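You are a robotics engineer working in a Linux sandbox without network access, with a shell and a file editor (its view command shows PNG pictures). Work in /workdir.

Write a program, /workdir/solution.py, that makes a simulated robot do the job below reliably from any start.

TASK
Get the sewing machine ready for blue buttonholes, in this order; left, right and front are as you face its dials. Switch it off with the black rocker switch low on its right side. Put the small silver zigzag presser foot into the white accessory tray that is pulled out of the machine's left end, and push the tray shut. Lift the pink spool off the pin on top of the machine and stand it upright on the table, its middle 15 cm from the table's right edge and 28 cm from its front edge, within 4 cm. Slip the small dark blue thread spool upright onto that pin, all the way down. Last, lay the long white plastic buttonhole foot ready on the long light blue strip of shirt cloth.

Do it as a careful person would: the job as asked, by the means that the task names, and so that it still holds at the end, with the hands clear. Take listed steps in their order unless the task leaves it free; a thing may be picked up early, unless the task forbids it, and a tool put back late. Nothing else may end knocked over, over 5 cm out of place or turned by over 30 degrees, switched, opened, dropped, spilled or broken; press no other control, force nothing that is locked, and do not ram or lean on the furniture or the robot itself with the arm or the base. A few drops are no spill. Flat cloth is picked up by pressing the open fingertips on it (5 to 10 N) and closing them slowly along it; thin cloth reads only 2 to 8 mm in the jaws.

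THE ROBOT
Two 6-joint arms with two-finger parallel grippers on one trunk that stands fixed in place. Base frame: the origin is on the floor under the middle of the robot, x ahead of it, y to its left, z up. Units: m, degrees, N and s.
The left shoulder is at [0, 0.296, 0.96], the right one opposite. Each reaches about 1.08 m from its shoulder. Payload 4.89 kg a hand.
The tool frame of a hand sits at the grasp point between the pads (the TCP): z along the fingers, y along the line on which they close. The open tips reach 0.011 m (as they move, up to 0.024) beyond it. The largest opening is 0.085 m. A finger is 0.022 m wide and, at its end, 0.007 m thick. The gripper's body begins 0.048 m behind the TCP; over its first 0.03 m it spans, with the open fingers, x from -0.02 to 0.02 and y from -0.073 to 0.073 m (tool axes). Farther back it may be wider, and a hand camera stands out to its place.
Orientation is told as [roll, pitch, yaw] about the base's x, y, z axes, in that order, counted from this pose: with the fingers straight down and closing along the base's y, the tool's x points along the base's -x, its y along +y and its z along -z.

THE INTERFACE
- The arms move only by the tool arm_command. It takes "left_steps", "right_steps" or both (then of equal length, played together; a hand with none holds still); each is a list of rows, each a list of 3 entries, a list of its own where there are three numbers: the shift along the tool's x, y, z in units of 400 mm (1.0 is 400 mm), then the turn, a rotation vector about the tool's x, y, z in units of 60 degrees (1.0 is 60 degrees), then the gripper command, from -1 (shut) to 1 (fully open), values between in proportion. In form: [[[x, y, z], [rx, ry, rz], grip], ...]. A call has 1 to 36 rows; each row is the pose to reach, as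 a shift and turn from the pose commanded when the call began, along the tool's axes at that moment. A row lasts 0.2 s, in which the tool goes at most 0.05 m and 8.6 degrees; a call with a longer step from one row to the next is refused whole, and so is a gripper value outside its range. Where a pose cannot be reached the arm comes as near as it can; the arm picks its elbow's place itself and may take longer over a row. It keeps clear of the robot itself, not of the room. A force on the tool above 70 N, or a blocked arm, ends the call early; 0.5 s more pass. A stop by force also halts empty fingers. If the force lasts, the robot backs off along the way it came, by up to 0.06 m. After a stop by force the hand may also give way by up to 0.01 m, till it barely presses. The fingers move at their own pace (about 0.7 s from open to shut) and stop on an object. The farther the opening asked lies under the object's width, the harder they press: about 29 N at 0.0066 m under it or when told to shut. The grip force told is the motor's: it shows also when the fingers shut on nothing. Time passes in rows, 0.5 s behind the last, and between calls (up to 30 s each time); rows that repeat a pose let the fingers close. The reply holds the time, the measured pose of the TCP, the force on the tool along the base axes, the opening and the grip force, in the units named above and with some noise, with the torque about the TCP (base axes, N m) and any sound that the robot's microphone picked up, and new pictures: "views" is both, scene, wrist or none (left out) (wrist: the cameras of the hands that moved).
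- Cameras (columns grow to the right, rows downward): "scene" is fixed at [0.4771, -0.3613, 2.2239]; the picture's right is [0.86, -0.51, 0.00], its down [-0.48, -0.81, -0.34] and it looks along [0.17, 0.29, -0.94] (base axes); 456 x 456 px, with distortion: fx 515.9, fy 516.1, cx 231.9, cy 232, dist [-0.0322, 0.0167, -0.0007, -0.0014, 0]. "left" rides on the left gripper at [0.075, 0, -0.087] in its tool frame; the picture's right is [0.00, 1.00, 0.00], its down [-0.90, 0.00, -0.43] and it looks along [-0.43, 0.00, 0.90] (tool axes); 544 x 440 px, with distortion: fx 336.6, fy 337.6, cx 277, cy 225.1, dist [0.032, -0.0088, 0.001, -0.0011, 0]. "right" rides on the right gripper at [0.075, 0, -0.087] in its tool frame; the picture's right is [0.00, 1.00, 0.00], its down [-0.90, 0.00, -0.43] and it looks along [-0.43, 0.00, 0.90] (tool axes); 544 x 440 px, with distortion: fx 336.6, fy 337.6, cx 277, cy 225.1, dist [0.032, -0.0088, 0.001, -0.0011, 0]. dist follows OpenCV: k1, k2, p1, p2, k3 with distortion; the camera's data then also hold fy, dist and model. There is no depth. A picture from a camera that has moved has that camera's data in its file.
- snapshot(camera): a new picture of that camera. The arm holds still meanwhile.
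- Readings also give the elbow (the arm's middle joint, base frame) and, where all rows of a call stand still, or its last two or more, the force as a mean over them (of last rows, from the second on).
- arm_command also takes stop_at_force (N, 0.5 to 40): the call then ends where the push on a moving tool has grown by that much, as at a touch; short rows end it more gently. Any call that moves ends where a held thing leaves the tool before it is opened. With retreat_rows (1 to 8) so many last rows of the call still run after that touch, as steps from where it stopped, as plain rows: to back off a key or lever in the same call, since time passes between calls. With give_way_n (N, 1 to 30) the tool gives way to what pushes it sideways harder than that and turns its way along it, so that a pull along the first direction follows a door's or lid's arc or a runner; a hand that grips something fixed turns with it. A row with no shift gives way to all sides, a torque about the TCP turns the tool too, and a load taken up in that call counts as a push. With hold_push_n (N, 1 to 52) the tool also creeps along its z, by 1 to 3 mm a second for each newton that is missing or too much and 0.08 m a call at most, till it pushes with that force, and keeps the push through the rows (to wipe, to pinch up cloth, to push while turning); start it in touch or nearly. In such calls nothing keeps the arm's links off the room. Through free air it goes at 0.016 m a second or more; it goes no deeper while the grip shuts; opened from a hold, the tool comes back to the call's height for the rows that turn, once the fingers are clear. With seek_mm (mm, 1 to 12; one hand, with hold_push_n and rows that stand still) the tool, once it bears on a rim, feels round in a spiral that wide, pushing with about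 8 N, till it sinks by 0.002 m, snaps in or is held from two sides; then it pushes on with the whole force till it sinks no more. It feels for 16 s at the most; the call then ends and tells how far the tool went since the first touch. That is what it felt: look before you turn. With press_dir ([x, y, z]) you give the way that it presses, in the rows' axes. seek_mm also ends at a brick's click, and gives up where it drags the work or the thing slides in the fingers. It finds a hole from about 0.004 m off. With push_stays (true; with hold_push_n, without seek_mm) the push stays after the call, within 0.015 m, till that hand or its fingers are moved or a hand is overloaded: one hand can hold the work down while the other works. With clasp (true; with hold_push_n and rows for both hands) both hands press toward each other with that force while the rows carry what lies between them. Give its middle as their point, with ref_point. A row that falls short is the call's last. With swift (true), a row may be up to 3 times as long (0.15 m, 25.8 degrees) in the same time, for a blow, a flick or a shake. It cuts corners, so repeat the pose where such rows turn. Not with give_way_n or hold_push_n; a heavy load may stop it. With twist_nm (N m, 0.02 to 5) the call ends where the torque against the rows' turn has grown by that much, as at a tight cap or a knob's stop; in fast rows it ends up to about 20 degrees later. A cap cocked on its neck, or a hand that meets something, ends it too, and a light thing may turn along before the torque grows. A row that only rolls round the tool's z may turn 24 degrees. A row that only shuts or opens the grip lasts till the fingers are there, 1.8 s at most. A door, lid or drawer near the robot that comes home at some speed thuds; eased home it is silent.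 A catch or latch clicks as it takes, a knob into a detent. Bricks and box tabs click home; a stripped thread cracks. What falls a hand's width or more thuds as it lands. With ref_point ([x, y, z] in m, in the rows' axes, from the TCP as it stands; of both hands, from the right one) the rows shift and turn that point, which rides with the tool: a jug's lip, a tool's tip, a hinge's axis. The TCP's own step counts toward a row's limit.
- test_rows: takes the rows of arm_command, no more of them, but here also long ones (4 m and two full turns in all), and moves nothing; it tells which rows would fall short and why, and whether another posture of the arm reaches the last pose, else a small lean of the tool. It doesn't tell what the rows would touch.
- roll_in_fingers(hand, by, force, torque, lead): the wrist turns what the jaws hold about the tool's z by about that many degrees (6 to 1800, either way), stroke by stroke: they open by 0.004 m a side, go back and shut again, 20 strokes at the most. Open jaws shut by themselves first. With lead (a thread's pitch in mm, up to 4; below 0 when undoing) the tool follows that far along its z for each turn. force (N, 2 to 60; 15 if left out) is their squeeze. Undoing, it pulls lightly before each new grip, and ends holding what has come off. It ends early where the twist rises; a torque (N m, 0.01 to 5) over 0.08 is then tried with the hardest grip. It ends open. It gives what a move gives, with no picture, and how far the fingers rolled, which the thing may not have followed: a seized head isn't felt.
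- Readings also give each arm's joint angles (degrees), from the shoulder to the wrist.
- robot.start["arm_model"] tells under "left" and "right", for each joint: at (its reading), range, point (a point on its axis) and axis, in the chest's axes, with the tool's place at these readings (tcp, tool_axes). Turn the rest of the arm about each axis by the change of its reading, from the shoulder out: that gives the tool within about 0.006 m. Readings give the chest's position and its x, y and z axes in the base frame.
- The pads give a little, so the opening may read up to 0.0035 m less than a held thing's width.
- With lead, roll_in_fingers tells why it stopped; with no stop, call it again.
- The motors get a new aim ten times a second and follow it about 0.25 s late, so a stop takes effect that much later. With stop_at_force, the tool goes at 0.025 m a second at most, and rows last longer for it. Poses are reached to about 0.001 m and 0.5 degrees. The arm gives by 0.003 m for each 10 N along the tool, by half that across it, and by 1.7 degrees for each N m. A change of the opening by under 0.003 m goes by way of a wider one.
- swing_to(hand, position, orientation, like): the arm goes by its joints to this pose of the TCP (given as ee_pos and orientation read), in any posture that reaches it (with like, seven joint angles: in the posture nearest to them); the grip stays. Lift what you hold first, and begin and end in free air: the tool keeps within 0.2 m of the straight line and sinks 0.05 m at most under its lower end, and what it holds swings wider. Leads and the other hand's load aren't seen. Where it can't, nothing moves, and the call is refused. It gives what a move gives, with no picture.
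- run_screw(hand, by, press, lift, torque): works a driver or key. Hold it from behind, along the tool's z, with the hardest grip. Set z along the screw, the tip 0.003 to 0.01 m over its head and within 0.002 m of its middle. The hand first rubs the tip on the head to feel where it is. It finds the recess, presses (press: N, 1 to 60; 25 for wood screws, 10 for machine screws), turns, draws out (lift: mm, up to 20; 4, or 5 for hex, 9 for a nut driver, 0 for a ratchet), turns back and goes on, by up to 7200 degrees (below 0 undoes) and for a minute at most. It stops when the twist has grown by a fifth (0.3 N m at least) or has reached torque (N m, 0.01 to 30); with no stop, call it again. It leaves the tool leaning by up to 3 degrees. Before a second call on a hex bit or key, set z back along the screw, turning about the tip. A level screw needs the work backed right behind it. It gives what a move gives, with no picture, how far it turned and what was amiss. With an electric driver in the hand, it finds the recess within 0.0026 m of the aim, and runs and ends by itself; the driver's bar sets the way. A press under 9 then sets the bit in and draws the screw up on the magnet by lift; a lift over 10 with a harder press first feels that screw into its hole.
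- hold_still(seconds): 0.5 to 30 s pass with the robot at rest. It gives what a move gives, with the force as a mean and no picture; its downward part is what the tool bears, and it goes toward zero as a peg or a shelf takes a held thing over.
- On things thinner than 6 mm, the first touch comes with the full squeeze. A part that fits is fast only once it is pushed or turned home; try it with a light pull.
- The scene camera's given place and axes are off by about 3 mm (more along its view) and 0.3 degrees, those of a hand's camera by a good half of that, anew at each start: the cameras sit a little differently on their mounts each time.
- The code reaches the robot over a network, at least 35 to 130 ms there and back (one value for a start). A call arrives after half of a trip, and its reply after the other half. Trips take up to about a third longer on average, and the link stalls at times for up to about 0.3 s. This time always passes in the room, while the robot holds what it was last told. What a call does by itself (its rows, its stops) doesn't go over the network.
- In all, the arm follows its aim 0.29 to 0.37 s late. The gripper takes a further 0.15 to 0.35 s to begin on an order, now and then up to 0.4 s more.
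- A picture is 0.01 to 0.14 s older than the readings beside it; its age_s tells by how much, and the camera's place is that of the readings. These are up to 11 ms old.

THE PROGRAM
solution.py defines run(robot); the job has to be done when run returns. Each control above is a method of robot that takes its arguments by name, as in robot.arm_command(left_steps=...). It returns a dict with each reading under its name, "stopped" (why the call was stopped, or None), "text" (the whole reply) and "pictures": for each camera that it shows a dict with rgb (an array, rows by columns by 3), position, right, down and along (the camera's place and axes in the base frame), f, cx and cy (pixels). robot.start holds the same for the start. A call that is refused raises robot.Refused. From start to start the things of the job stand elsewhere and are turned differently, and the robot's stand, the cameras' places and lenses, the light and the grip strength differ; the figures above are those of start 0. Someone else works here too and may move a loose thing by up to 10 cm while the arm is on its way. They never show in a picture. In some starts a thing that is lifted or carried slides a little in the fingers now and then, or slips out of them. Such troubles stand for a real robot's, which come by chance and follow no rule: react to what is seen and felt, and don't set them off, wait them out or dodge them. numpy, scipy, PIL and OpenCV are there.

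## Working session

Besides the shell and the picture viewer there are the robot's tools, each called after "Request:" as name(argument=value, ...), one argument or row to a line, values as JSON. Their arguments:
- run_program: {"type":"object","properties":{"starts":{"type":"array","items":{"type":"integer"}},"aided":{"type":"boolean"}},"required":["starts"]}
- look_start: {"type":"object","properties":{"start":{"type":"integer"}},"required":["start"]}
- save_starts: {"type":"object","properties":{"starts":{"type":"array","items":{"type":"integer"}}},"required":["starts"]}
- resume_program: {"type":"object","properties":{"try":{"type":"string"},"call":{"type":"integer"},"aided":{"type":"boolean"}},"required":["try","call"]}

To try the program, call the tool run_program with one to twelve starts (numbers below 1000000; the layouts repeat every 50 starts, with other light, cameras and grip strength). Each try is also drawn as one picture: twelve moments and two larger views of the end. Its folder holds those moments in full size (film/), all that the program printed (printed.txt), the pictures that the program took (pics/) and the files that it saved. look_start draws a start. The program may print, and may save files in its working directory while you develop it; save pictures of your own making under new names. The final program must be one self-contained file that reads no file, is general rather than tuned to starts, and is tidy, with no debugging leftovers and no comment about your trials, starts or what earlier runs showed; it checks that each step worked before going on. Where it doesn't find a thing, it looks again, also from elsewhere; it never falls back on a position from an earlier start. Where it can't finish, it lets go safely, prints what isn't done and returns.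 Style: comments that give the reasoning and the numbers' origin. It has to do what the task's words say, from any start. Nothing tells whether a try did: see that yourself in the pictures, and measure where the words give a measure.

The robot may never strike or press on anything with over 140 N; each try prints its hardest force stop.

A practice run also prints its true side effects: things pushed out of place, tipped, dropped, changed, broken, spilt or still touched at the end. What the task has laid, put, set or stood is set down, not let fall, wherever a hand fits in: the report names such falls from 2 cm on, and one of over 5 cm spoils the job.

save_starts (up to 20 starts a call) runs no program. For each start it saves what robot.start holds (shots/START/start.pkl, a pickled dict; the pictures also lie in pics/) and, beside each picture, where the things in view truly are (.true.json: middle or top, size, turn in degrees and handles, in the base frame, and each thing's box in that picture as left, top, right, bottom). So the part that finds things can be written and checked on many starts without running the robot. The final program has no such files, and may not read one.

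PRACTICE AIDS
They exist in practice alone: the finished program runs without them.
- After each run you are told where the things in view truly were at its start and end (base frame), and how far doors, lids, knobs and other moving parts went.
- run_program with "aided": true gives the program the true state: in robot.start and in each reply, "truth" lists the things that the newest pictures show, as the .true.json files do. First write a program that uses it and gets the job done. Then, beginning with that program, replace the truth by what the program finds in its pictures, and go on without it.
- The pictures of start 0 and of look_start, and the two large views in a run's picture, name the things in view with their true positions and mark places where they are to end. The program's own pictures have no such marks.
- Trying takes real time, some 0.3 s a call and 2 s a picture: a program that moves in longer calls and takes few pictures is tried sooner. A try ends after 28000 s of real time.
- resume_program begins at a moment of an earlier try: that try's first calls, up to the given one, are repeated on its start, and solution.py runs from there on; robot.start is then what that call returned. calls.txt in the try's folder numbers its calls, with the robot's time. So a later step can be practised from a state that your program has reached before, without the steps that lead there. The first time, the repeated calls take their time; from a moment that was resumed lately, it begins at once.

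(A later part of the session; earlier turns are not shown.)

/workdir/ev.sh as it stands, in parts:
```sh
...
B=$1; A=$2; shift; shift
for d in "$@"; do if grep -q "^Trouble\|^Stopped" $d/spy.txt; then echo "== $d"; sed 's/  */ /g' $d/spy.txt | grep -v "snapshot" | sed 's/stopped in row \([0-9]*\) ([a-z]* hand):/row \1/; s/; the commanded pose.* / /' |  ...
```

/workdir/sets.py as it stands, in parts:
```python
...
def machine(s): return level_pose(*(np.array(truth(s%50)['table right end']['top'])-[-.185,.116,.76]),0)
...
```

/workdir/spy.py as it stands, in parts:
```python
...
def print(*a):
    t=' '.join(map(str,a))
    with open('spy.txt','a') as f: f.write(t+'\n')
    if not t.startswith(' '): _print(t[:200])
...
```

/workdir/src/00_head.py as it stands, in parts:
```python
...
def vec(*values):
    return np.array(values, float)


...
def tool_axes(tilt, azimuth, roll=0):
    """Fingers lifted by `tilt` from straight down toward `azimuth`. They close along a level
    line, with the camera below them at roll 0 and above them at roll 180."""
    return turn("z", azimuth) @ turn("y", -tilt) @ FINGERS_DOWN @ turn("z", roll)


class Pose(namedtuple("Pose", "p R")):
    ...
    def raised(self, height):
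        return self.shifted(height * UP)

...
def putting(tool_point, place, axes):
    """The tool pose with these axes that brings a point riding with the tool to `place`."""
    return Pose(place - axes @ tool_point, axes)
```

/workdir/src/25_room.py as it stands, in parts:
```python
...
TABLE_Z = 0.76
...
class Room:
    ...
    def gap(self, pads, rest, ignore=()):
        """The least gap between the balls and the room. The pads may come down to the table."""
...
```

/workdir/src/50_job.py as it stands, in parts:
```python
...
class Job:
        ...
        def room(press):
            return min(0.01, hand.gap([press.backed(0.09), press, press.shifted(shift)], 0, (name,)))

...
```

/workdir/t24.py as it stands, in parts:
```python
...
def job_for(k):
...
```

```bash
cd /workdir && sed 's/  */ /g' runs/034_start152/spy.txt | grep -v "^ [0-9]* snapshot" | cut -c1-200 | grep -m1 -B22 -A12 "^Trouble"
```

```text
 63 132.7 l 1 [0.7783, 0.3908, 0.9306] [0.3, 20.1, 104.8] F [-0.5, -0.1, -0.9] w 0.0853 foot_in_tray
 = bin_change 0.00080375 0.0s
 65 134.7 l 1 [0.7783, 0.3908, 0.9306] [0.3, 20.1, 104.8] F [0.2, -0.4, 0.2] w 0.0 shut_tray
 67 141.6 l 22 [0.7826, 0.4401, 0.8875] [-29.0, -27.4, -31.3] F [0.4, 0.7, 0.3] w 0.0 shut_tray
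 68 143.7 l 7 [0.7829, 0.4586, 0.8803] [0.1, -44.8, -79.8] F [-0.9, -0.2, 0.3] w 0.0 shut_tray
 69 145.2 l 4 [0.7839, 0.4585, 0.8171] [0.0, -44.9, -79.8] F [0.1, 0.1, -0.3] w 0.0 shut_tray
 70 152.8 l 34 stop=15 [0.785, 0.3311, 0.8187] [0.1, -44.5, -79.7] F [-2.0, 12.0, -0.7] w 0.0 heard: click shut_tray
 71 154.1 l 3 [0.7845, 0.3801, 0.8189] [0.0, -44.9, -79.7] F [-0.1, -0.2, -0.5] w 0.0 shut_tray
 72 156.0 l 1 [0.7847, 0.38, 0.8187] [0.1, -44.9, -79.8] F [0.7, 0.4, 0.9] w 0.0848 look_at_tray
 74 163.2 l 23 [0.7738, 0.3607, 0.9128] [-16.5, 19.7, 59.7] F [0.5, 0.2, -0.8] w 0.0848 look_at_tray
 75 165.3 l 7 [0.7712, 0.3579, 0.9296] [-0.2, 20.1, 105.0] F [-0.3, -0.9, 0.3] w 0.0848 look_at_tray
 = find_tray [0.0028, -0.0019] 0.1s
 78 171.9 l 18 [0.4182, 0.408, 1.2178] [-0.1, 0.0, 0.1] F [0.0, 1.0, 0.5] w 0.0848 pin_grip
 80 178.7 r 23 [0.7957, -0.0002, 1.1743] [-0.5, 52.4, -130.0] F [-0.8, -0.1, 0.5] w 0.0854 spool_on_pin
 81 179.8 r 2 [0.7982, -0.0005, 1.1751] [0.0, 52.0, -130.0] F [-0.1, 1.1, 0.3] w 0.0854 spool_on_pin
 83 182.1 r 1 [0.7981, -0.0004, 1.1753] [0.0, 52.1, -129.9] F [0.0, -0.2, -0.5] w 0.0468 grip_spool
 84 183.4 r 3 [0.8157, 0.0179, 1.1411] [0.0, 52.1, -129.9] F [-0.6, 0.2, -0.2] w 0.0468 grip_spool
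 85 185.9 r 9 stop=2.5 [0.8151, 0.0176, 1.0962] [0.0, 52.1, -129.9] F [0.0, -0.4, 0.0] w 0.0468 grip_spool
 87 187.3 r 2 [0.8164, 0.0177, 1.0965] [0.0, 52.1, -129.9] F [-0.1, -0.1, 0.0] w 0.0468 grip_spool
 88 188.7 r 1 [0.8161, 0.0176, 1.0969] [0.0, 52.1, -129.9] F [-0.8, -0.4, 0.9] w 0.0285 shut_on_spool
 89 192.2 r 14 stop=10 [0.816, 0.019, 1.1665] [0.0, 52.1, -129.9] F [0.4, 0.2, 0.0] w 0.0285 lift_on_pin
 90 198.0 r 3 [0.7791, 0.0508, 1.1656] [0.0, 52.1, -129.9] F [0.4, 0.3, 1.2] w 0.0001 heard: thud stand_pink_spool
Trouble: the pink spool slipped out of the fingers.
 91 201.1 r 1 [0.7792, 0.0507, 1.1655] [0.0, 52.1, -129.9] F [0.9, 0.4, -0.1] w 0.0852 spool_on_pin
 93 203.6 r 3 [0.7973, -0.0026, 1.1729] [-0.1, 52.1, -129.9] F [-1.2, 0.4, 0.0] w 0.0852 spool_on_pin
 94 204.8 r 2 [0.7983, -0.0002, 1.1738] [0.0, 52.1, -129.9] F [0.0, 0.3, 0.6] w 0.0852 spool_on_pin
 96 206.2 r 2 [0.7849, -0.018, 1.1921] [0.0, 52.1, -130.0] F [-0.8, 0.3, 0.0] w 0.0852 spool_on_pin
 99 213.6 r 22 [0.7356, 0.0455, 1.1658] [18.0, -40.7, 1.8] F [0.1, 0.0, -1.2] w 0.0852 take_off_machine
 100 218.5 r 21 [0.6649, 0.0907, 1.1742] [-33.9, 35.1, 134.9] F [0.1, -0.4, 0.4] w 0.0852 take_off_machine
 101 220.4 r 6 [0.6453, 0.0988, 1.1802] [-0.1, 49.7, 180.0] F [0.0, 0.0, 0.5] w 0.0852 take_off_machine
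 104 227.3 r 22 [0.7141, 0.0613, 1.2246] [-11.0, -29.4, 47.0] F [0.1, 0.5, 0.3] w 0.0852 take_off_machine
 105 228.6 r 3 [0.7166, 0.0572, 1.2322] [0.0, -30.3, 30.0] F [-0.6, 0.3, -0.7] w 0.0852 take_off_machine
 108 236.7 r 22 [0.6571, 0.0559, 1.0505] [-11.9, 37.1, 162.7] F [-0.4, 0.0, 0.0] w 0.0852 find
 109 238.7 r 6 [0.6459, 0.0517, 0.9151] [-0.2, 40.1, 179.8] F [0.5, 0.2, 0.6] w 0.0852 find
 = note blue - | butt - | clot - | pink - 1.9s
```

View /workdir/runs/034_start152/film.png

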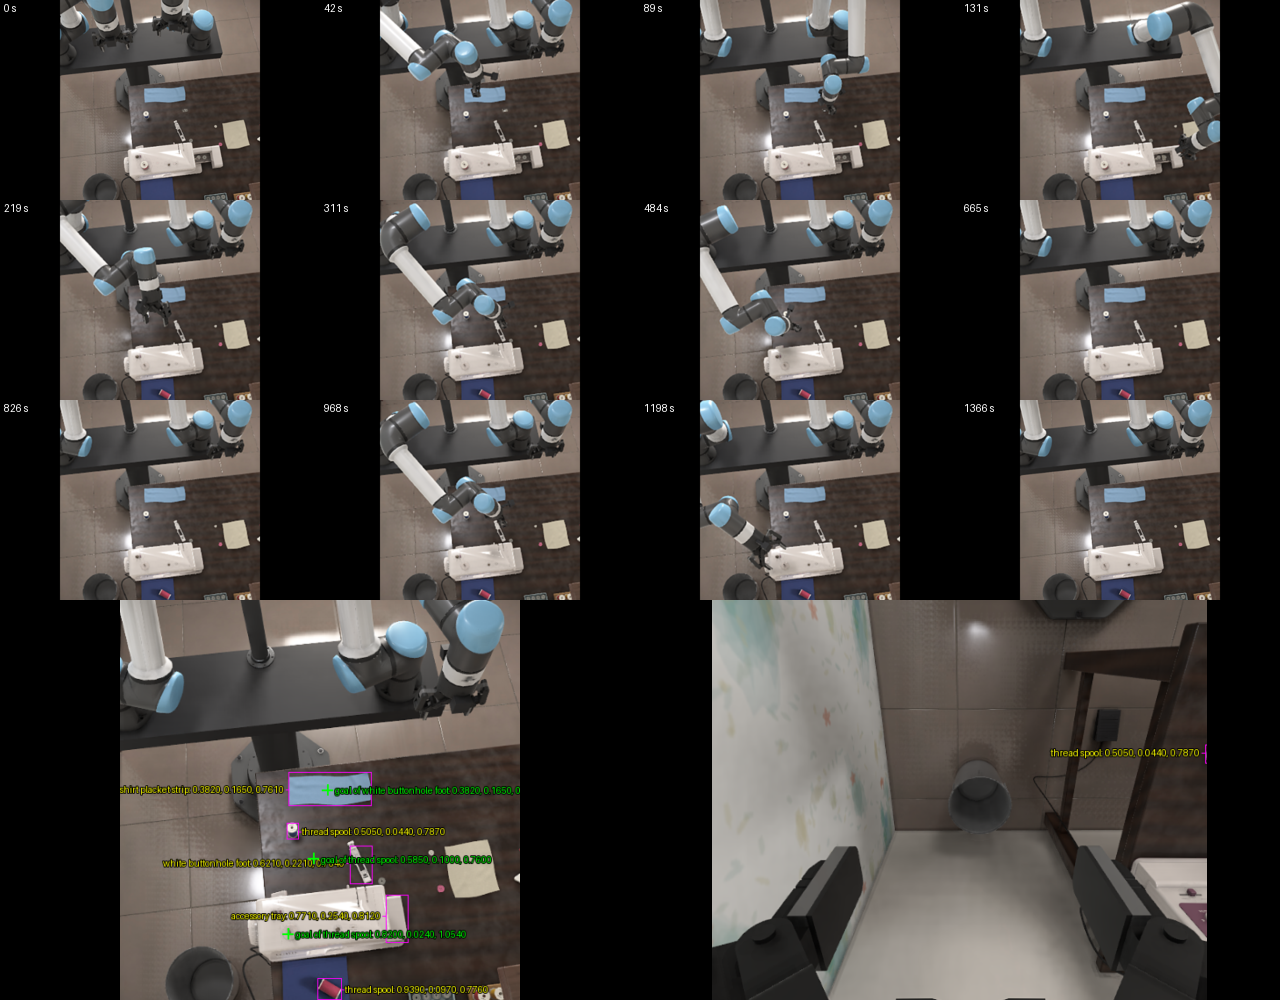

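```bash
cd /workdir && for d in runs/0[23]*; do if [ -f $d/spy.txt ] && grep -q "spool slipped" $d/spy.txt; then echo "== $d $(tail -1 $d/spy.txt | cut -c1-30) / $(grep -c '^All steps' $d/spy.txt)"; sed 's/  */ /g' $d/spy.txt | grep -v "snapshot\|^ =" | sed 's/stopped in row \([0-9]*\) ([a-z]* hand):/row \1/; s/; the commanded pose.* / /; s/F \[[^]]*\]//' | cut -c1-150 | grep -B2 "spool slipped"; fi; done | tail -90
```

```text
== runs/025_start74   209 430.8 r 20 [0.4177, -0.4 / 1
 86 186.4 r 20 [0.5239, 0.1485, 0.873] [-0.3, 52.0, -60.4]  w 0.0136 stand_spool
 88 187.6 r 2 [0.5241, 0.1485, 0.8733] [-0.4, 52.0, -60.4]  w 0.0 row 1 the held thing left the tool measure_held
Trouble: the pink spool slipped out of the fingers.
== runs/026_start78   278 627.8 l 19 [0.4189, 0.40 / 0
 85 184.6 r 14 stop=10 [0.9159, 0.1165, 1.162] [0.1, 51.7, -129.8]  w 0.0284 lift_on_pin
 87 189.4 r 18 [0.8197, 0.0832, 1.2349] [1.8, 48.8, -120.4]  w 0.0001 row 8 the held thing left the tool stand_spool
Trouble: the pink spool slipped out of the fingers.
== runs/029_start95   241 477.3 r 18 [0.4193, -0.4 / 1
 114 234.2 r 4 [0.5146, 0.0688, 0.872] [0.1, 51.9, -60.2]  w 0.028 take_spool
 116 238.1 r 19 [0.6175, 0.0446, 1.0316] [-1.2, 43.5, -84.1]  w 0.0 row 8 the held thing left the tool mount_blue_spool
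Trouble: the blue spool slipped out of the fingers.
== runs/030_start2   580 1198.4 r 33 [0.42, -0.40 / 0
 122 252.8 r 1 [0.5854, 0.094, 0.8722] [-0.2, 52.0, -79.9]  w 0.0001 stand_spool
 LANDED [('thread', [-0.267, 0.118, 0.775], 90), ('thread', [-0.315, 0.021, 0.787], 0)]
Trouble: the pink spool slipped out of the fingers.
--
 158 321.3 l 5 [0.5824, 0.1094, 0.8714] [-0.4, 58.0, 109.7]  w 0.0 row 5 the held thing left the tool stand_spool
 ! MOVED thread spool [([0.586, 0.104, 0.85], 24), ([0.505, 0.044, 0.787], 0)] -> [0.654, 0.131, 0.775] 90
Trouble: the pink spool slipped out of the fingers.
--
 244 493.1 r 4 [0.5108, 0.0365, 0.8721] [-0.2, 52.1, -60.4]  w 0.0 take_spool
 ! MOVED thread spool [([0.585, 0.103, 0.787], 0), ([0.505, 0.044, 0.787], 0)] -> [0.505, 0.035, 0.787] 0
Trouble: the blue spool slipped out of the fingers.
--
 ! MOVED thread spool [([0.585, 0.103, 0.787], 0), ([0.66, -0.679, 0.072], 137)] -> [0.65, -0.632, 0.015] 90
 LANDED [('thread', [-0.234, 0.079, 0.787], 0), ('thread', [-0.172, -0.656, 0.015], 90)]
Trouble: the blue spool slipped out of the fingers.
== runs/030_start3   627 1455.4 l 15 [0.4204, 0.4 / 0
 128 270.1 r 1 [0.6884, 0.1846, 0.8729] [-0.5, 52.2, -70.3]  w 0.0 stand_spool
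 LANDED [('thread', [-0.339, 0.229, 0.775], 90), ('thread', [-0.318, 0.061, 0.787], 0)]
Trouble: the pink spool slipped out of the fingers.
--
 ! MOVED thread spool [([0.684, 0.192, 0.787], 0), ([0.5, -0.15, 0.042], 91)] -> [0.504, -0.148, 0.015] 90
 LANDED [('thread', [-0.236, 0.068, 0.787], 0), ('thread', [-0.417, -0.271, 0.015], 90)]
Trouble: the blue spool slipped out of the fingers.
== runs/030_start6   539 1106.5 l 11 [0.4185, 0.4 / 0
 ! MOVED thread spool [([0.571, 0.063, 0.775], 90), ([0.444, 0.013, 0.787], 0)] -> [0.569, 0.092, 0.775] 90
 LANDED [('thread', [-0.201, 0.119, 0.775], 90), ('thread', [-0.326, 0.04, 0.787], 0)]
Trouble: the pink spool slipped out of the fingers.
--
 ! MOVED thread spool [([0.541, 0.046, 0.787], 0), ([0.593, -0.064, 0.043], 166)] -> [0.687, -0.005, 0.015] 90
 LANDED [('thread', [-0.229, 0.073, 0.787], 0), ('thread', [-0.082, 0.019, 0.015], 90)]
Trouble: the blue spool slipped out of the fingers.
== runs/030_start7   553 1199.8 r 31 [0.4205, -0. / 0
 110 224.2 r 1 [0.6061, 0.0468, 0.8714] [0.6, 52.0, -129.8]  w 0.0 stand_spool
 LANDED [('thread', [-0.209, 0.175, 0.78], 102), ('thread', [-0.206, 0.016, 0.787], 0)]
Trouble: the pink spool slipped out of the fingers.
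--
 ! MOVED thread spool [([0.638, 0.061, 0.787], 0), ([0.499, -0.606, 0.016], 94)] -> [0.48, -0.66, 0.015] 90
 LANDED [('thread', [-0.231, 0.087, 0.787], 0), ('thread', [-0.39, -0.634, 0.015], 90)]
Trouble: the blue spool slipped out of the fingers.
== runs/032_start118   264 550.3 r 19 [0.4192, -0.4 / 1
 124 255.2 r 8 [0.9294, -0.0002, 1.1073] [0.0, 52.0, -139.8]  w 0.0281 mount_blue_spool
 125 256.5 r 3 [0.9295, 0.0002, 1.1654] [0.0, 52.0, -139.8]  w 0.0 mount_blue_spool
Trouble: the blue spool slipped out of the fingers.
== runs/032_start126   641 1438.5 r 29 [0.4175, -0. / 0
 148 316.0 r 3 [0.9279, -0.0996, 1.1627] [0.2, 51.9, -144.7]  w 0.0278 mount_blue_spool
 149 317.3 r 3 [0.9627, -0.1301, 1.1651] [0.2, 51.9, -144.7]  w 0.0011 mount_blue_spool
Trouble: the blue spool slipped out of the fingers.
== runs/034_start152   618 1365.5 r 33 [0.4197, -0. / 0
 89 192.2 r 14 stop=10 [0.816, 0.019, 1.1665] [0.0, 52.1, -129.9]  w 0.0285 lift_on_pin
 90 198.0 r 3 [0.7791, 0.0508, 1.1656] [0.0, 52.1, -129.9]  w 0.0001 heard: thud stand_pink_spool
Trouble: the pink spool slipped out of the fingers.
```

```bash
cd /workdir && cat src/30_hand.py
```

```text
# ---------------------------------------------------------------------------------------------
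# Moving a hand
# ---------------------------------------------------------------------------------------------

MAX_ROWS, MAX_TURN = 36, 140      # for one call; the turn stays well under a half one
ROW_SHIFT, ROW_TURN = 0.04, 7.0   # a little under the 0.05 m and 8.6 degrees that a row may have
FEEL_SHIFT = 0.0015               # a stop acts 0.3 s late: rows this short overshoot by about 2 mm
TRAVEL_GAP = 0.025
NO_LOAD = np.zeros((0, 4))
CRUISE_Z = TABLE_Z + SPOOL_HEIGHT + 0.006   # nothing loose on the table is taller

# The hand camera in the tool's frame, as the robot's data give it.
CAMERA_MOUNT = Pose(vec(0.075, 0, -0.0875), turn("y", -25.55) @ turn("z", 90))


def between(a, b, share):
    return Pose(a.p + share * (b.p - a.p), spin(share * rotation_vector(b.R @ a.R.T)) @ a.R)


def angle_between(a, b):
    return np.linalg.norm(rotation_vector(b.R @ a.R.T))


def rows_between(a, b):
    return max(np.linalg.norm(b.p - a.p) / ROW_SHIFT, angle_between(a, b) / ROW_TURN)


def eased(length):
    """Shares of a way that is `length` full rows long, with a gentle start and end."""
    count = math.ceil(length) + (2 if length > 1.5 else 1)
    speed = np.minimum(np.minimum(np.arange(count) + 0.7, np.arange(count)[::-1] + 0.7), 2.0)
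    return np.cumsum(speed) / speed.sum()


def hide_fingers(picture, opening):
    """Each finger shows as its pad and, below that in the picture, its links."""
    tip, half = tip_length(opening), opening / 2
    pad = [(x, half + y, tip + z) for x in (-0.012, 0.012)
           for y, z in ((-0.0005, 0.0005), (0.007, 0.0005), (-0.0005, -0.039), (0.012, -0.025), (0.018, -0.039))]
    links = [(x, half + y, tip + z) for x in (-0.015, 0.02)
             for y, z in ((0.001, -0.039), (0.031, -0.044), (0.05, -0.075), (0, -0.075))]
    for part, side in itertools.product((pad, links), (np.eye(3), MIRROR)):
        picture.hide(part @ side, CAMERA_MOUNT @ picture.mount_error)


class Hand:
    def __init__(self, robot, side, room):
        self.robot, self.side, self.room = robot, side, room
        self.arm = Arm(robot.start, side)
        self.other = None
        self.grip = 1.0
        self.holding = None            # the name of what it holds,
        self.held = None               # that thing's frame in the tool's,
        self.load = NO_LOAD            # and balls round it
        self.clicked = False           # whether a click was heard in the last move
        self.mount_error = None
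        self.open_view = self.developed(robot.start, WIDEST)   # tells what the open fingers hide
        self.read(robot.start)
        self.aim = self.pose           # the pose last commanded, from which the next rows count

    def read(self, reply):
        turned = Rotation.from_euler("xyz", reply[self.side + "_orientation"], degrees=True)
        self.pose = Pose(np.array(reply[self.side + "_ee_pos"], float), turned.as_matrix() @ FINGERS_DOWN)
        self.angles = np.delete(np.array(reply[self.side + "_joint angles"], float), 2)
        self.opening = reply[self.side + "_opening"]
        self.force = np.array(reply[self.side + "_contact_force"], float)

    def hold(self, name, held=None):
        self.holding, self.held = name, held
        self.load = thing_balls(name, held) if name else NO_LOAD

    # ----- what is free -----

    def balls(self, angles, opening):
        """The balls of the pads (with the load), of the rest of the hand and of the links."""
        pose, links = self.arm.chain(angles)
        pads, rest = gripper_balls(opening)
        pads = np.vstack([pads, self.load])
        return np.c_[pose(pads[:, :3]), pads[:, 3]], np.c_[pose(rest[:, :3]), rest[:, 3]], links

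    def gap_at(self, angles, opening=None, ignore=(), cruising=False):
        pads, rest, links = self.balls(angles, self.opening if opening is None else opening)
        balls = np.vstack([pads, rest, links])
        # The upper arm (the links' first five balls) is always near the robot's own plate.
        gaps = [self.room.gap(pads, np.vstack([rest, links]), ignore),
                box_gaps(np.vstack([pads, rest, links[5:]]), ROBOT_BOXES, BASE).min(),
                ball_gaps(np.vstack([pads, rest]), links[:10]).min()]
        if "other arm" not in ignore:
            gaps.append(ball_gaps(balls, np.vstack(self.other.balls(self.other.angles, WIDEST))).min() - 0.02)
        if cruising:
            gaps.append(np.min(balls[:, 2] - balls[:, 3]) - CRUISE_Z + TRAVEL_GAP)
        return min(gaps)

    def gap(self, poses, opening=None, ignore=()):
        """The least gap over these poses; -1 if one is out of reach."""
        joints = [self.arm.joints(pose) for pose in poses]
        if any(j is None for j in joints) or np.abs(np.diff(joints, axis=0)).max(initial=0) > 90:
            return -1.0
        return min(self.gap_at(j, opening, ignore) for j in joints)

    def is_free(self, stations, need):
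        """Whether straight moves through these poses keep this gap. It is checked every centimetre."""
        way = [between(a, b, share) for a, b in zip(stations, stations[1:])
               for share in np.linspace(0, 1, 2 + int(4 * rows_between(a, b)))]
        return all(self.gap(pair) > need for pair in zip(way, way[1:]))

    def effort(self, pose):
        """How far the joints have to turn to get there."""
        return np.abs((self.arm.joints(pose) - self.angles) * [2, 2, 1.5, 1, 1, 0.5]).sum()

    # ----- moves -----

    def rows(self, poses):
        rows, last = [], np.zeros(3)
        for pose in poses:
            turned = rotation_vector(self.aim.R.T @ pose.R)
            # Past half a turn the rotation vector has to grow on, not jump to the opposite way round.
            last = turned - 360 * unit(turned) if np.linalg.norm(turned - last) > 180 else turned
            rows.append([(self.aim.local(pose.p) / 0.4).tolist(), (last / 60).tolist(), self.grip])
        return {self.side + "_steps": rows}

    def play(self, poses, **options):
        """Go through the poses, one a row. Gives why the robot stopped early, or None."""
        self.clicked = False
        while poses:
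            count = min([MAX_ROWS] + [k + 1 for k, pose in enumerate(poses) if angle_between(self.aim, pose) > MAX_TURN])
            part, poses = poses[:count], poses[count:]
            reply = self.robot.arm_command(**self.rows(part), **options)
            self.read(reply)
            short = np.linalg.norm(self.pose.p - part[-1].p) > 0.012
            stopped = reply["stopped"] or ("short of its aim" if short else None)
            # The tool rests up to 2 mm off its aim, differently each time. So the aim is reckoned on
            # and only drawn a little toward the reading, unless a stop has changed it.
            self.aim = between(part[-1], self.pose, 1 if stopped else 0.25)
            self.clicked |= "heard: click" in reply["text"]
            lost = "left the tool" in (stopped or "")
            if self.holding and (lost or self.opening < 0.002):
                name = self.holding
                self.hold(None)
                raise Slipped(name, self.pose.p)
            if lost:   # late news of a slip that the opening has told already: go on from the nearest row
                poses = part[np.argmin([rows_between(self.aim, pose) for pose in part]):] + poses
            elif stopped:
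                return stopped
        return None

    def free_move(self, poses):
        stopped = self.play(poses)
        if stopped or np.linalg.norm(self.force) > 20:
            raise Trouble(f"the {self.side} arm met something ({stopped or 'it feels a push'})")

    def line(self, target):
        """Go straight to a pose through free air."""
        self.free_move([between(self.aim, target, share) for share in eased(rows_between(self.aim, target))])

    def settle(self, target, within):
        """Go to a pose and take out what is left of the error. The next move keeps the correction."""
        self.line(target)
        for _ in range(4):
            self.aim = between(self.aim, self.pose, 0.7)
            if np.linalg.norm(target.p - self.pose.p) < within:
                break
            self.line(target)

    def feel(self, target, force, row_shift=FEEL_SHIFT):
        """Go slowly toward a pose. Tells whether a touch of this force ended the move."""
        count = max(2, math.ceil(np.linalg.norm(target.p - self.aim.p) / row_shift))
        stopped = self.play([between(self.aim, target, (k + 1) / count) for k in range(count)], stop_at_force=force)
        if stopped and "as much as was asked" not in stopped:
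            raise Trouble(f"the {self.side} arm met something ({stopped})")
        return stopped is not None

    def seek_down(self):
        """Bear down lightly, feel round for a hole and sink into it."""
        self.play([self.aim] * 3, hold_push_n=4, seek_mm=5, press_dir=(self.aim.R.T @ -UP).tolist())
        self.aim = self.pose

    def open_to(self, opening):
        grip = float(np.clip(2 * opening / WIDEST - 1, -1, 1))
        if grip != self.grip:
            self.grip = grip
            if self.play([self.aim]):   # a stop halts the fingers on their way
                self.play([self.aim])

    def let_go(self, opening):
        self.hold(None)
        self.open_to(opening)

    def route(self, goal):
        """Joint angles from here to `goal` between which straight joint moves are free."""
        here = self.arm.joints(self.aim, spare=0)
        here = self.angles if here is None else here
        there = self.arm.joints(goal)
        if there is None:
            raise Unreachable(f"the {self.side} arm cannot reach there")
        ends = [self.gap_at(j, cruising=True) for j in (here, there)]

        def free(a, b):
            for j in np.linspace(a, b, math.ceil(np.abs(b - a).max() / 2.5) + 2):
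                # Close to a tight end the way can only be as wide as it is there.
                need = min([TRAVEL_GAP] + [gap - 0.003 + 0.0005 * np.abs(j - end).max()
                                           for gap, end in zip(ends, (here, there))])
                if self.gap_at(j, cruising=True) < need:
                    return False
            return True

        def lifted(pose, other):
            """Stations over a pose: straight up, drawn toward the robot, or level with the other end."""
            home = unit((self.arm.shoulder @ self.arm.mirror - pose.p) * [1, 1, 0])
            shifts = [up * UP + back * home for back in (0, 0.1, 0.2) for up in (0, 0.05, 0.12, 0.22) if up or back]
            shifts += [(other.p[2] - pose.p[2] + up) * UP for up in (0, 0.05) if other.p[2] > pose.p[2]]
            return [j for j in (self.arm.joints(pose.shifted(s)) for s in shifts) if j is not None]

        outs = [here] + [j for j in lifted(self.pose, goal) if free(here, j)]
        ins = [there] + [j for j in lifted(goal, self.pose) if free(j, there)]
        ways = sorted((np.array([here, a, b, there]) for a in outs for b in ins),
                      key=lambda way: np.linalg.norm(np.diff(way, axis=0), axis=1).sum())
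        for way in ways:
            if free(way[1], way[2]):
                return way
        raise Unreachable(f"no free way for the {self.side} arm")

    def travel(self, goal):
        """Go to a pose by a free way. It is laid out in joint angles, so that no joint meets its limit."""
        way = self.route(goal)
        fine = np.vstack([np.linspace(a, b, math.ceil(np.abs(b - a).max()) + 1, endpoint=False)
                          for a, b in zip(way, way[1:])] + [way[-1]])
        poses = [self.arm.chain(j)[0] for j in fine]
        rows = np.cumsum([0] + [max(rows_between(a, b), np.abs(step).max() / 9, 1e-9)
                                for a, b, step in zip(poses, poses[1:], np.diff(fine, axis=0))])
        at = eased(rows[-1]) * rows[-1]
        poses = [self.arm.chain(j)[0] for j in np.column_stack([np.interp(at, rows, c) for c in fine.T])]
        if "fall short" in self.robot.test_rows(**self.rows(poses[::math.ceil(len(poses) / MAX_ROWS)]))["text"]:
            raise Unreachable(f"the {self.side} arm cannot follow the way")
        self.free_move(poses)

    def carry_low(self, goals):
        """Go to one of the goals, and give its index. If there is a free way close over the table, straight
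        or with one bend, take that: what slips from so low comes to no harm."""
        bends = [np.zeros(3)] + [r * heading(a) for r in (0.05, 0.1) for a in range(0, 360, 45)]
        for bend, (index, goal), early in itertools.product(bends, enumerate(goals), (0.5, 0.0, 1.0)):
            # The hand turns the way round that its first and last joints allow.
            rough = (self.arm.joints(goal) - self.angles) @ vec(1, 0, 0, 0, 0, -1) * np.linalg.det(self.arm.mirror)
            turned = rough + (azimuth_of(goal.R[:, 1]) - azimuth_of(self.aim.R[:, 1]) - rough + 180) % 360 - 180
            middle = Pose((self.aim.p + goal.p) / 2 + bend, turn("z", early * turned) @ self.aim.R)
            if self.is_free([self.aim, middle, goal], np.clip(min(self.gap([self.aim]), self.gap([goal])) - 0.002, 0, 0.008)):
                self.line(middle)
                self.line(goal)
                return index
        self.carry_high(goals[0].raised(CRUISE_Z - TABLE_Z))
        self.line(goals[0])
        return 0

    def carry_high(self, goal):
        """Lift the load over all that lies on the table, and go to a pose by any free way."""
        above = self.aim.raised(CRUISE_Z - TABLE_Z)
        if self.gap([above]) > 0:
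            self.line(above)
        self.travel(goal)

    def hoist(self, ways, goal):
        """Carry the load low to the foot of one of the ways, and along that to the goal."""
        if ways:
            for pose in ways[self.carry_low([way[0] for way in ways])][1:]:
                self.line(pose)
        else:
            self.carry_high(goal)

    def park(self):
        """Wait high up, in front of the own shoulder and turned a little outward."""
        for pan in (-20, -8, 5):
            angles = vec(pan, -20, 95, 75, 90, pan)
            if self.gap_at(angles, ignore=("other arm",)) > 0.05:
                break
        if np.abs(angles - self.angles).max() > 3:
            self.travel(self.arm.chain(angles)[0])

    # ----- the camera -----

    def developed(self, reply, opening):
        picture = Picture(reply["pictures"][self.side], self.mount_error)
        hide_fingers(picture, opening)
        return picture

    def picture(self):
        """A new picture. The first that shows the open fingers clearly also tells how the camera sits."""
        reply = self.robot.snapshot(camera=self.side)
        if self.mount_error is None and self.opening > WIDEST - 0.002:
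            self.mount_error = find_mount_error(Picture(reply["pictures"][self.side]))
        return self.developed(reply, self.opening)

    def viewpoint(self, points, distance, toward):
        """A free pose that shows the points, above the fingers in the picture if it can be, from
        about the direction `toward`."""
        options = []
        for tilt, azimuth, roll, off in itertools.product(range(-20, 81, 10), range(-90, 91, 15), (0, 180), (14, 22)):
            axes = tool_axes(tilt, azimuth, roll)
            sight = turn("y", -off)[:, 2]
            error = math.degrees(math.acos(np.clip(-axes @ sight @ toward, -1, 1)))
            pose = putting(CAMERA_MOUNT.p + distance * sight, points.mean(axis=0), axes)
            if error < 30 and self.arm.joints(pose, spare=0.015) is not None:
                camera = pose @ CAMERA_MOUNT
                shown = self.open_view.shows(points, camera) & self.room.in_sight(camera.p, points)
                # A degree off the direction weighs as much as 15 degrees of joint travel or 1 % hidden.
                options.append((15 * error + self.effort(pose) - 1500 * shown.mean(), len(options), pose))
        for _, _, pose in sorted(options):
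            if self.gap_at(self.arm.joints(pose), WIDEST, cruising=True) > TRAVEL_GAP:
                return pose
        raise Unreachable(f"the {self.side} hand finds no place to look from")

    def look(self, points, distance, toward=UP):
        self.open_to(WIDEST)
        self.travel(self.viewpoint(np.reshape(points, (-1, 3)), distance, toward))
        return self.picture()
```

```bash
cd /workdir && cat src/00_head.py src/25_room.py
```

```text
"""Get the sewing machine ready for blue buttonholes.

Lengths are in metres and angles in degrees. Sizes of the machine and of its parts were measured
on them; where anything stands is found anew in the pictures.
"""
import itertools
import math
from collections import namedtuple

import cv2
import numpy as np
from scipy.ndimage import gaussian_filter1d, grey_closing, map_coordinates
from scipy.optimize import least_squares
from scipy.spatial.transform import Rotation


class Trouble(Exception):
    """A step cannot be carried out or did not work."""


class Unreachable(Trouble):
    """No free way leads there; nothing has moved."""


class Slipped(Trouble):
    """What a hand held has left it."""

    def __init__(self, name, place):
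        super().__init__(f"the {name} slipped out of the fingers")
        self.name, self.place = name, place


# ---------------------------------------------------------------------------------------------
# Geometry
# ---------------------------------------------------------------------------------------------

UP = np.array([0.0, 0.0, 1.0])
FINGERS_DOWN = np.diag([-1.0, 1.0, -1.0])   # the tool's axes at orientation [0, 0, 0]


def vec(*values):
    return np.array(values, float)


def unit(v):
    return v / np.linalg.norm(v, axis=-1, keepdims=True)


def heading(azimuth):
    """The level unit vector at this angle from the base's x."""
    return vec(math.cos(math.radians(azimuth)), math.sin(math.radians(azimuth)), 0)


def azimuth_of(v):
    return math.degrees(math.atan2(v[1], v[0]))


def turn(axis, angle):
    """The rotation matrix about the axis 'x', 'y' or 'z'."""
    c, s = math.cos(math.radians(angle)), math.sin(math.radians(angle))
    return np.array({"x": [[1, 0, 0], [0, c, -s], [0, s, c]],
                     "y": [[c, 0, s], [0, 1, 0], [-s, 0, c]],
                     "z": [[c, -s, 0], [s, c, 0], [0, 0, 1]]}[axis], float)


def spin(rotation_vector):
    return Rotation.from_rotvec(rotation_vector, degrees=True).as_matrix()


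def rotation_vector(matrix):
    return Rotation.from_matrix(matrix).as_rotvec(degrees=True)


def tool_axes(tilt, azimuth, roll=0):
    """Fingers lifted by `tilt` from straight down toward `azimuth`. They close along a level
    line, with the camera below them at roll 0 and above them at roll 180."""
    return turn("z", azimuth) @ turn("y", -tilt) @ FINGERS_DOWN @ turn("z", roll)


class Pose(namedtuple("Pose", "p R")):
    """A frame: its origin, and its axes as the columns of R."""

    def __call__(self, local):
        return np.asarray(local, float) @ self.R.T + self.p

    def local(self, points):
        return (np.asarray(points, float) - self.p) @ self.R

    def shifted(self, shift):
        return Pose(self.p + shift, self.R)

    def raised(self, height):
        return self.shifted(height * UP)

    def backed(self, distance):
        return self.shifted(-distance * self.R[:, 2])

    def __matmul__(self, inner):
        return Pose(self(inner.p), self.R @ inner.R)

    def inverse(self):
        return Pose(-self.p @ self.R, self.R.T)

    @property
    def yaw(self):
        return azimuth_of(self.R[:, 0])


def level_pose(x, y, z, yaw):
    return Pose(vec(x, y, z), turn("z", yaw))


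def grid(xs, ys, z=0.0):
    """Points at one height, indexed by x and y."""
    return np.stack(np.broadcast_arrays(np.asarray(xs, float)[:, None], np.asarray(ys, float), z), axis=-1)


def putting(tool_point, place, axes):
    """The tool pose with these axes that brings a point riding with the tool to `place`."""
    return Pose(place - axes @ tool_point, axes)


# ---------------------------------------------------------------------------------------------
# The workplace
# ---------------------------------------------------------------------------------------------
# The machine's frame has its origin on the floor under the spool pin, x toward the machine's back
# and y to its left. The table's frame lies on the floor under its front right corner, with the
# same directions. So z is the height above the floor in both.

TABLE_Z = 0.76
PIN_SEAT_Z, PIN_TIP_Z, PIN_RADIUS = 1.054, 1.114, 0.0025
SWITCH_OFF = vec(-0.046, -0.0765, 0.8115)   # the middle of the rocker's lower half, marked O
TRAY_TRAVEL = 0.1
TRAY_TOP_Z, BIN_FLOOR_Z = 0.845, 0.782
TRAY_SHUT_Y = 0.285                         # the tray's end face
BIN_X, BIN_Y = (-0.062, -0.02), (0.241, 0.335)   # pulled out

TOP_X, TOP_Y = (-0.085, 0.03), (-0.072, 0.222)   # the machine's flat top, round the pin

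SPOOL_RADIUS, SPOOL_HEIGHT = 0.015, 0.054
SPOOL_MIDDLE = SPOOL_HEIGHT / 2 * UP
FLANGE, HOLE_RADIUS = 0.002, 0.0039

MACHINE_BOXES = np.array([
    [*TOP_X, *TOP_Y, 0.915, 1.052],                     # head
    [-0.085, 0.03, -0.072, 0.205, TABLE_Z, 0.915],      # pillar, needle and presser bar
    [-0.105, -0.08, -0.055, 0.16, 0.855, 1.035],        # dials
    [-0.089, -0.08, 0.16, 0.215, 0.93, 0.99],           # keys
    [-0.097, 0.03, -0.072, 0.222, TABLE_Z, 0.845],      # bed
    [-0.097, 0.025, 0.2, 0.29, TABLE_Z, 0.78],          # base plate
    [-0.063, 0.023, 0.2, 0.236, TABLE_Z, TRAY_TOP_Z],   # free arm
    [-0.065, 0.02, -0.1, -0.07, 0.955, 1.04],           # hand wheel
    [-0.052, -0.036, -0.04, -0.015, 1.05, 1.075],       # bobbin winder
    [-0.012, 0.008, 0.09, 0.15, 1.05, 1.068],           # thread guides
    [-0.012, 0.06, -0.16, -0.07, 0.4, 0.826],           # leads
    [0.28, 1.0, -2.0, 2.0, 0.0, 3.0],                   # back wall
    [-2.0, 1.0, -2.0, -0.78, 0.0, 3.0],                 # side wall
    [0.03, 0.3, 0.29, 1.5, 1.3, 1.4],                   # shelf
    [0.15, 0.3, 0.42, 0.62, 0.9, 1.3],                  # lamp
    [0.11, 0.3, 0.24, 1.5, TABLE_Z, 0.9],               # thread rack and jars
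    [-0.25, 0.3, 0.58, 1.5, TABLE_Z, 0.8],              # other sewing things
])
TRAY_BOXES = np.array([                                 # pulled out
    [-0.092, -0.0625, 0.221, 0.385, TABLE_Z, TRAY_TOP_Z],   # front cover
    [-0.092, 0.018, 0.335, 0.389, TABLE_Z, TRAY_TOP_Z],     # end cap with its grip
    [-0.02, -0.016, 0.236, 0.34, TABLE_Z, 0.806],           # the bin's back wall
])
TABLE_BOX = np.array([[-0.56, 0.28, -0.08, 1.6, 0.65, TABLE_Z]])
ROBOT_BOXES = np.array([[-0.15, 0.17, -0.56, 0.56, 0.0, 0.8], [-0.15, 0.02, -0.05, 0.05, 0.8, 2.0]])   # plate, mast
BASE = level_pose(0, 0, 0, 0)


class Room:
    """What the arms have to keep clear of."""

    def __init__(self):
        self.machine = None   # the frames, once they are found
        self.table = None
        self.tray_out = TRAY_TRAVEL
        self.pin_radius = SPOOL_RADIUS   # with what is on it
        self.things = {}      # balls (x, y, z, radius) round the loose things, by name

    def boxes(self, ignore=()):
        tray = TRAY_BOXES + (self.tray_out - TRAY_TRAVEL) * vec(0, 0, 1, 1, 0, 0)
        pin = np.r_[self.pin_radius * vec(-1, 1, -1, 1), PIN_SEAT_Z, PIN_TIP_Z]
        return np.vstack([MACHINE_BOXES] + [box for name, box in (("tray", tray), ("pin", pin)) if name not in ignore])

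    def gap(self, pads, rest, ignore=()):
        """The least gap between the balls and the room. The pads may come down to the table."""
        if self.machine is None:
            return 1.0
        balls = np.vstack([pads, rest])
        gaps = [box_gaps(balls, self.boxes(ignore), self.machine).min(), box_gaps(rest, TABLE_BOX, self.machine).min(initial=1)]
        gaps += [ball_gaps(balls, thing).min() for name, thing in self.things.items() if name not in ignore]
        return min(gaps)

    def in_sight(self, eye, points):
        """Which of the points the machine does not hide from `eye`."""
        eye = self.machine.local(eye)
        rays = self.machine.local(points) - eye
        rays[rays == 0] = 1e-9
        clear = np.ones(points.shape[:-1], bool)
        for box in self.boxes():
            low, high = (box[0::2] - eye) / rays, (box[1::2] - eye) / rays
            clear &= np.minimum(low, high).max(axis=-1).clip(min=0) > np.maximum(low, high).min(axis=-1).clip(max=1)
        return clear
```

```bash
cd /workdir && cat t24.py | head -40; cat dev.py | head -30; cat src/20_arm.py
```

```text
from dev import *
import pickle
m=into(globals())
class Fake:
    def __init__(s,st): s.start=st
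def job_for(k):
    st=pickle.load(open(f'shots/{k}/start.pkl','rb')); j=Job(Fake(st)); T={}
    for f in glob.glob(f'shots/{k}/pics/*.true.json'):
        t=json.load(open(f)); t=t['things'] if isinstance(t,dict) else t
        for u in t:
            n=u['name']
            if n=='thread spool': n='pink' if u['centre'][2]>1.05 else 'blue' if u['centre'][2]<.79 else 'x'
            T.setdefault(n,u)
    px,py=T['pink']['centre'][:2]; r=j.room
    r.machine=level_pose(px,py,0,0); r.table=r.machine.shifted(vec(-.515,-.074,0))
    for n,t in((ZIGZAG,'zigzag presser foot'),(BUTTONHOLE,'white buttonhole foot'),(BLUE,'blue'),(CLOTH,'shirt placket strip')):
        if t in T: j.place(n,level_pose(*T[t]['centre'][:2],TABLE_Z,T[t].get('yaw',90)-90))
    for h in(j.left,j.right): h.angles=vec(-20,-20,95,75,90,-20); h.pose=h.aim=h.arm.chain(h.angles)[0]
    return j
if __name__=='__main__':
  for k in (0,1,2,4,9,18,21,25,26,34):
    j=job_for(k); h=j.left; foot=j.seen.get(ZIGZAG); g=foot and j.foot_grip(h,ZIGZAG,foot); out=[]
    fl=None if g is None else int((g.inverse()@foot).p[0]<0)
    j.room.things.pop(ZIGZAG,None); tray=j.room.machine
    for sgn in(1,-1):
        held=Pose(vec(.005*sgn,0,.0237),FINGERS_DOWN@turn('z',0 if sgn>0 else 180)); h.hold(ZIGZAG,held); h.opening=.016
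        over, inside, down = TRAY_TOP_Z + 0.02, BIN_FLOOR_Z + 0.04, BIN_FLOOR_Z + 0.02
        at=lambda x,tilt,az,z: putting(held.p, tray([x, 0.303, z]), tray.R @ tool_axes(tilt, 0, az))
        G=lambda o:h.gap([at(*o, z) for z in (over, inside, down + 0.003)], .021)
        o=best(list(itertools.product((-0.043, -0.041, -0.039, -0.037), range(0, 19, 3), (0,180))),lambda o:min(G(o),.002)-1e-5*o[1]-.01*abs(o[0]+.041),-.005)
        out.append(o and (o,round(G(o)*1000,1),round(h.gap([at(*o,z).shifted(vec(.004,0,0)) for z in(inside,)])*1000,1),int(h.arm.joints(at(*o,over))[5])))
    print(k,j.room.machine.p[:2].round(2),'flip',fl,*out)
import glob,json,cv2,numpy as np,types,sys
def load(upto='99'):
    m=types.ModuleType('sol'); sys.modules['sol']=m
    for f in sorted(glob.glob('/workdir/src/[0-9]*.py')):
        if f.split('/')[-1][:2]<=upto: exec(compile(open(f).read(),f,'exec'),m.__dict__)
    return m
def data(path):
    path=path.replace('.png','')
    d=json.load(open(path+'.json')); d['rgb']=cv2.imread(path+'.png')[...,::-1]; return d
def bgr(pic): return np.ascontiguousarray(pic.rgb[...,::-1].clip(0,255).astype(np.uint8))
def overlay(pic,uv,box=None,k=3,gamma=.7,col=(0,255,0)):
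    im=(255*(bgr(pic)/255.)**gamma).astype(np.uint8)
    x0,y0,x1,y1=box or (0,0,im.shape[1],im.shape[0])
    x0=max(0,x0);y0=max(0,y0)
    o=cv2.resize(im[y0:y1,x0:x1],None,fx=k,fy=k,interpolation=cv2.INTER_CUBIC)
    for u,v in np.reshape(uv,(-1,2)): cv2.circle(o,(int((u-x0+.5)*k*8),int((v-y0+.5)*k*8)),8,col,-1,cv2.LINE_AA,3)
    return o
def into(g,upto='99'):
    m=load(upto); g.update({k:v for k,v in m.__dict__.items() if not k.startswith('__')}); return m
# ---------------------------------------------------------------------------------------------
# The arms: reach, and clearance from the room
# ---------------------------------------------------------------------------------------------

WIDEST = 0.085
FINGER_HALF_WIDTH = 0.011
FINGER_THICKNESS = 0.0075
MIRROR = np.diag([1.0, -1.0, 1.0])


def tip_length(opening):
    """How far the fingertips reach beyond the TCP. They swing on links of 57.5 mm, which gives
    the 11 mm (open) and 24 mm (shut) of the robot's data."""
    return math.sqrt(0.0575 ** 2 - (opening / 2 - 0.0057) ** 2) - 0.033


def gripper_balls(opening):
    """Balls (x, y, z, radius; tool frame) that cover the hand: first the pads, then the rest."""
    tip, half = tip_length(opening), opening / 2
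    pads = [(x, side * (half + 0.004), tip - back, 0.004)
            for side in (-1, 1) for x in (-0.007, 0.007) for back in (0.004, 0.016, 0.03)]
    rest = [(0, 0, -0.11, 0.04), (-0.04, 0, -0.115, 0.022), (0.08, 0, -0.095, 0.026), (0.055, 0, -0.12, 0.015)]
    for side in (-1, 1):
        rest += [(0, side * 0.058, -0.072, 0.016), (0, side * 0.018, -0.085, 0.028)]
        for x in (-1, 1):
            rest += [(x * 0.013, side * (half + 0.0075), tip - 0.0445, 0.0065),
                     (x * 0.013, side * (half / 2 + 0.01), tip / 2 - 0.06, 0.0065),
                     (x * 0.008, side * (half + 0.0255), tip - 0.051, 0.0065)]
    return np.array(pads), np.array(rest)


class Arm:
    """Closed-form kinematics of one arm, with the elbow up and the wrist as at the start.

    The lengths come from robot.start["arm_model"]. The left arm is the right one's mirror image."""

    def __init__(self, start, side):
        model = start["arm_model"][side]
        joints = [0, 1, 3, 4, 5, 6]   # the third of the seven readings is not a joint
        self.mirror = MIRROR if side == "left" else np.eye(3)
        points = (np.array(model["point"])[joints] + start["chest position"]) @ self.mirror
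        tcp = (np.array(model["tcp"]) + start["chest position"]) @ self.mirror
        across = heading(model["at"][0] + 90)
        self.shoulder = points[0]
        self.limits = np.array(model["range"], float)[joints]
        self.limits[4, 1] = 125   # bent farther, the wrist swings the open fingers close under the forearm

        def in_plane(v):
            return np.linalg.norm(v - (v @ across) * across)

        self.upper, self.fore = in_plane(points[2] - points[1]), in_plane(points[3] - points[2])
        self.offset = (points[4] - points[0]) @ across
        tool_z = np.array(model["tool_axes"][2]) @ self.mirror
        self.hand = (tcp - points[4]) @ tool_z
        self.link = np.linalg.norm(tcp - self.hand * tool_z - points[4])

    def joints(self, pose, spare=0.006):
        """The joint angles for a pose, or None. `spare` of the stretch is kept, as the model is
        good to 6 mm only."""
        axes = self.mirror @ pose.R @ self.mirror
        tool_x, tool_z = axes[:, 0], axes[:, 2]
        wrist = pose.p @ self.mirror - self.hand * tool_z - self.shoulder
        far = math.hypot(wrist[0], wrist[1])
        if far < self.offset + 0.1:
            return None
        pan = azimuth_of(wrist) - math.degrees(math.asin(self.offset / far))
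        out, across = heading(pan), heading(pan + 90)
        z_out, z_across, z_up = tool_z @ out, tool_z @ across, tool_z[2]
        level = math.hypot(z_out, z_up)
        if level < 0.26:   # within 15 degrees of the wrist's dead point
            return None
        link_out, link_up = -z_up / level, z_out / level
        a, b = wrist @ out - self.link * link_out, wrist[2] - self.link * link_up
        stretch = math.hypot(a, b)
        if not 0.2 < stretch < self.upper + self.fore - spare:
            return None
        elbow = math.acos((stretch ** 2 - self.upper ** 2 - self.fore ** 2) / (2 * self.upper * self.fore))
        lift = math.atan2(a, b) - math.atan2(self.fore * math.sin(elbow), self.upper + self.fore * math.cos(elbow))
        back = -(link_out * out + link_up * UP)
        roll = math.atan2(-(back @ axes[:, 1]), back @ tool_x)
        angles = np.degrees([math.radians(pan), lift, elbow, lift + elbow + math.atan2(link_up, link_out),
                             math.acos(z_across), roll])
        within = (angles > self.limits[:, 0] + 2) & (angles < self.limits[:, 1] - 2)
        return angles if within.all() else None

    def chain(self, angles):
        """The tool's pose and balls (x, y, z, radius) along the links, for these joint angles."""
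        pan, lift, elbow, pitch, bend, roll = angles
        out, across = heading(pan), heading(pan + 90)

        def leaning(angle):
            return math.sin(math.radians(angle)) * out + math.cos(math.radians(angle)) * UP

        at_elbow = self.shoulder + self.upper * leaning(lift)
        at_pitch = at_elbow + self.fore * leaning(lift + elbow)
        link = leaning(lift + elbow - pitch + 90)
        at_bend = at_pitch + self.offset * across
        at_roll = at_bend + self.link * link
        tool_z = math.cos(math.radians(bend)) * across + math.sin(math.radians(bend)) * leaning(lift + elbow - pitch + 180)
        tool_x = -math.cos(math.radians(roll)) * link - math.sin(math.radians(roll)) * np.cross(tool_z, link)
        axes = np.column_stack([tool_x, np.cross(tool_z, tool_x), tool_z])
        inner = self.offset * across
        tubes = [(self.shoulder + inner, at_elbow + inner, 0.065, 5), (at_elbow, at_pitch, 0.05, 6),
                 (at_pitch - 0.02 * across, at_bend, 0.045, 4), (at_bend - 0.02 * link, at_roll, 0.045, 4),
                 (at_roll - 0.02 * tool_z, at_roll + 0.1 * tool_z, 0.042, 4)]
        balls = np.vstack([np.c_[np.linspace(a, b, n) @ self.mirror, np.full(n, r)] for a, b, r, n in tubes])
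        return Pose((at_roll + self.hand * tool_z) @ self.mirror, self.mirror @ axes @ self.mirror), balls


def box_gaps(balls, boxes, frame):
    """The gap of each ball to each box (rows of x, y and z limits in `frame`)."""
    centres = frame.local(balls[:, :3])[:, None]
    outside = np.maximum(boxes[:, 0::2] - centres, centres - boxes[:, 1::2])
    return np.linalg.norm(np.maximum(outside, 0), axis=2) + np.minimum(outside.max(axis=2), 0) - balls[:, 3:]


def ball_gaps(balls, others):
    return np.linalg.norm(balls[:, None, :3] - others[:, :3], axis=2) - balls[:, 3:] - others[:, 3]
```

```bash
cd /workdir && cat > t33.py <<'E'
from t24 import *
import collections
pins=collections.Counter(); ex={}
for k in range(50):
    try: j=job_for(k)
    except KeyError: continue
    p=tuple(j.room.machine.p[:2].round(2)); pins[p]+=1; ex[p]=k
print(sorted(pins.items()))
for p,k in sorted(ex.items()):
    j=job_for(k); j.room.tray_out=0; out=[]
    for place in ((.07,.05),(.12,.07),(.2,.05),(.12,-.03)):
        pt=j.room.machine([*place,TABLE_Z+.015]); n=0
        for h in (j.left,j.right):
            for tilt,az,roll in itertools.product(range(0,80,10),range(-180,180,15),(0,180)):
                g=putting(vec(0,0,.008),pt,tool_axes(tilt,az,roll))
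                if h.gap([g,g.raised(.03)],.046,('other arm',))>0: n+=1
        out.append(n)
    print(p,pins[p],out)
E
python3 t33.py 2>&1 | sed 's/np.float64//g'
```

```text
[(((0.77), (-0.23)), 1), (((0.77), (-0.13)), 3), (((0.77), (-0.03)), 5), (((0.77), (0.07)), 1), (((0.77), (0.17)), 1), (((0.82), (-0.18)), 1), (((0.82), (-0.08)), 3), (((0.82), (-0.03)), 1), (((0.82), (0.02)), 5), (((0.87), (-0.13)), 1), (((0.87), (-0.08)), 3), (((0.87), (-0.03)), 7), (((0.87), (0.02)), 1), (((0.92), (-0.08)), 3), (((0.92), (0.02)), 3), (((0.92), (0.12)), 3), (((0.97), (-0.13)), 2), (((0.97), (-0.03)), 1), (((1.02), (-0.18)), 4), (((1.02), (0.02)), 1)]
((0.77), (-0.23)) 1 [2, 1, 6, 8]
((0.77), (-0.13)) 3 [1, 2, 1, 14]
((0.77), (-0.03)) 5 [0, 1, 1, 14]
((0.77), (0.07)) 1 [0, 1, 0, 5]
((0.77), (0.17)) 1 [2, 0, 4, 3]
((0.82), (-0.18)) 1 [0, 0, 0, 4]
((0.82), (-0.08)) 3 [0, 1, 0, 4]
((0.82), (-0.03)) 1 [0, 1, 0, 4]
((0.82), (0.02)) 5 [0, 0, 0, 3]
((0.87), (-0.13)) 1 [0, 0, 0, 2]
((0.87), (-0.08)) 3 [0, 0, 0, 0]
((0.87), (-0.03)) 7 [0, 0, 0, 0]
((0.87), (0.02)) 1 [0, 0, 0, 0]
((0.92), (-0.08)) 3 [0, 0, 0, 0]
((0.92), (0.02)) 3 [0, 0, 0, 0]
((0.92), (0.12)) 3 [0, 0, 0, 0]
((0.97), (-0.13)) 2 [0, 0, 0, 0]
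((0.97), (-0.03)) 1 [0, 0, 0, 0]
((1.02), (-0.18)) 4 [0, 0, 0, 0]
((1.02), (0.02)) 1 [0, 0, 0, 0]
```

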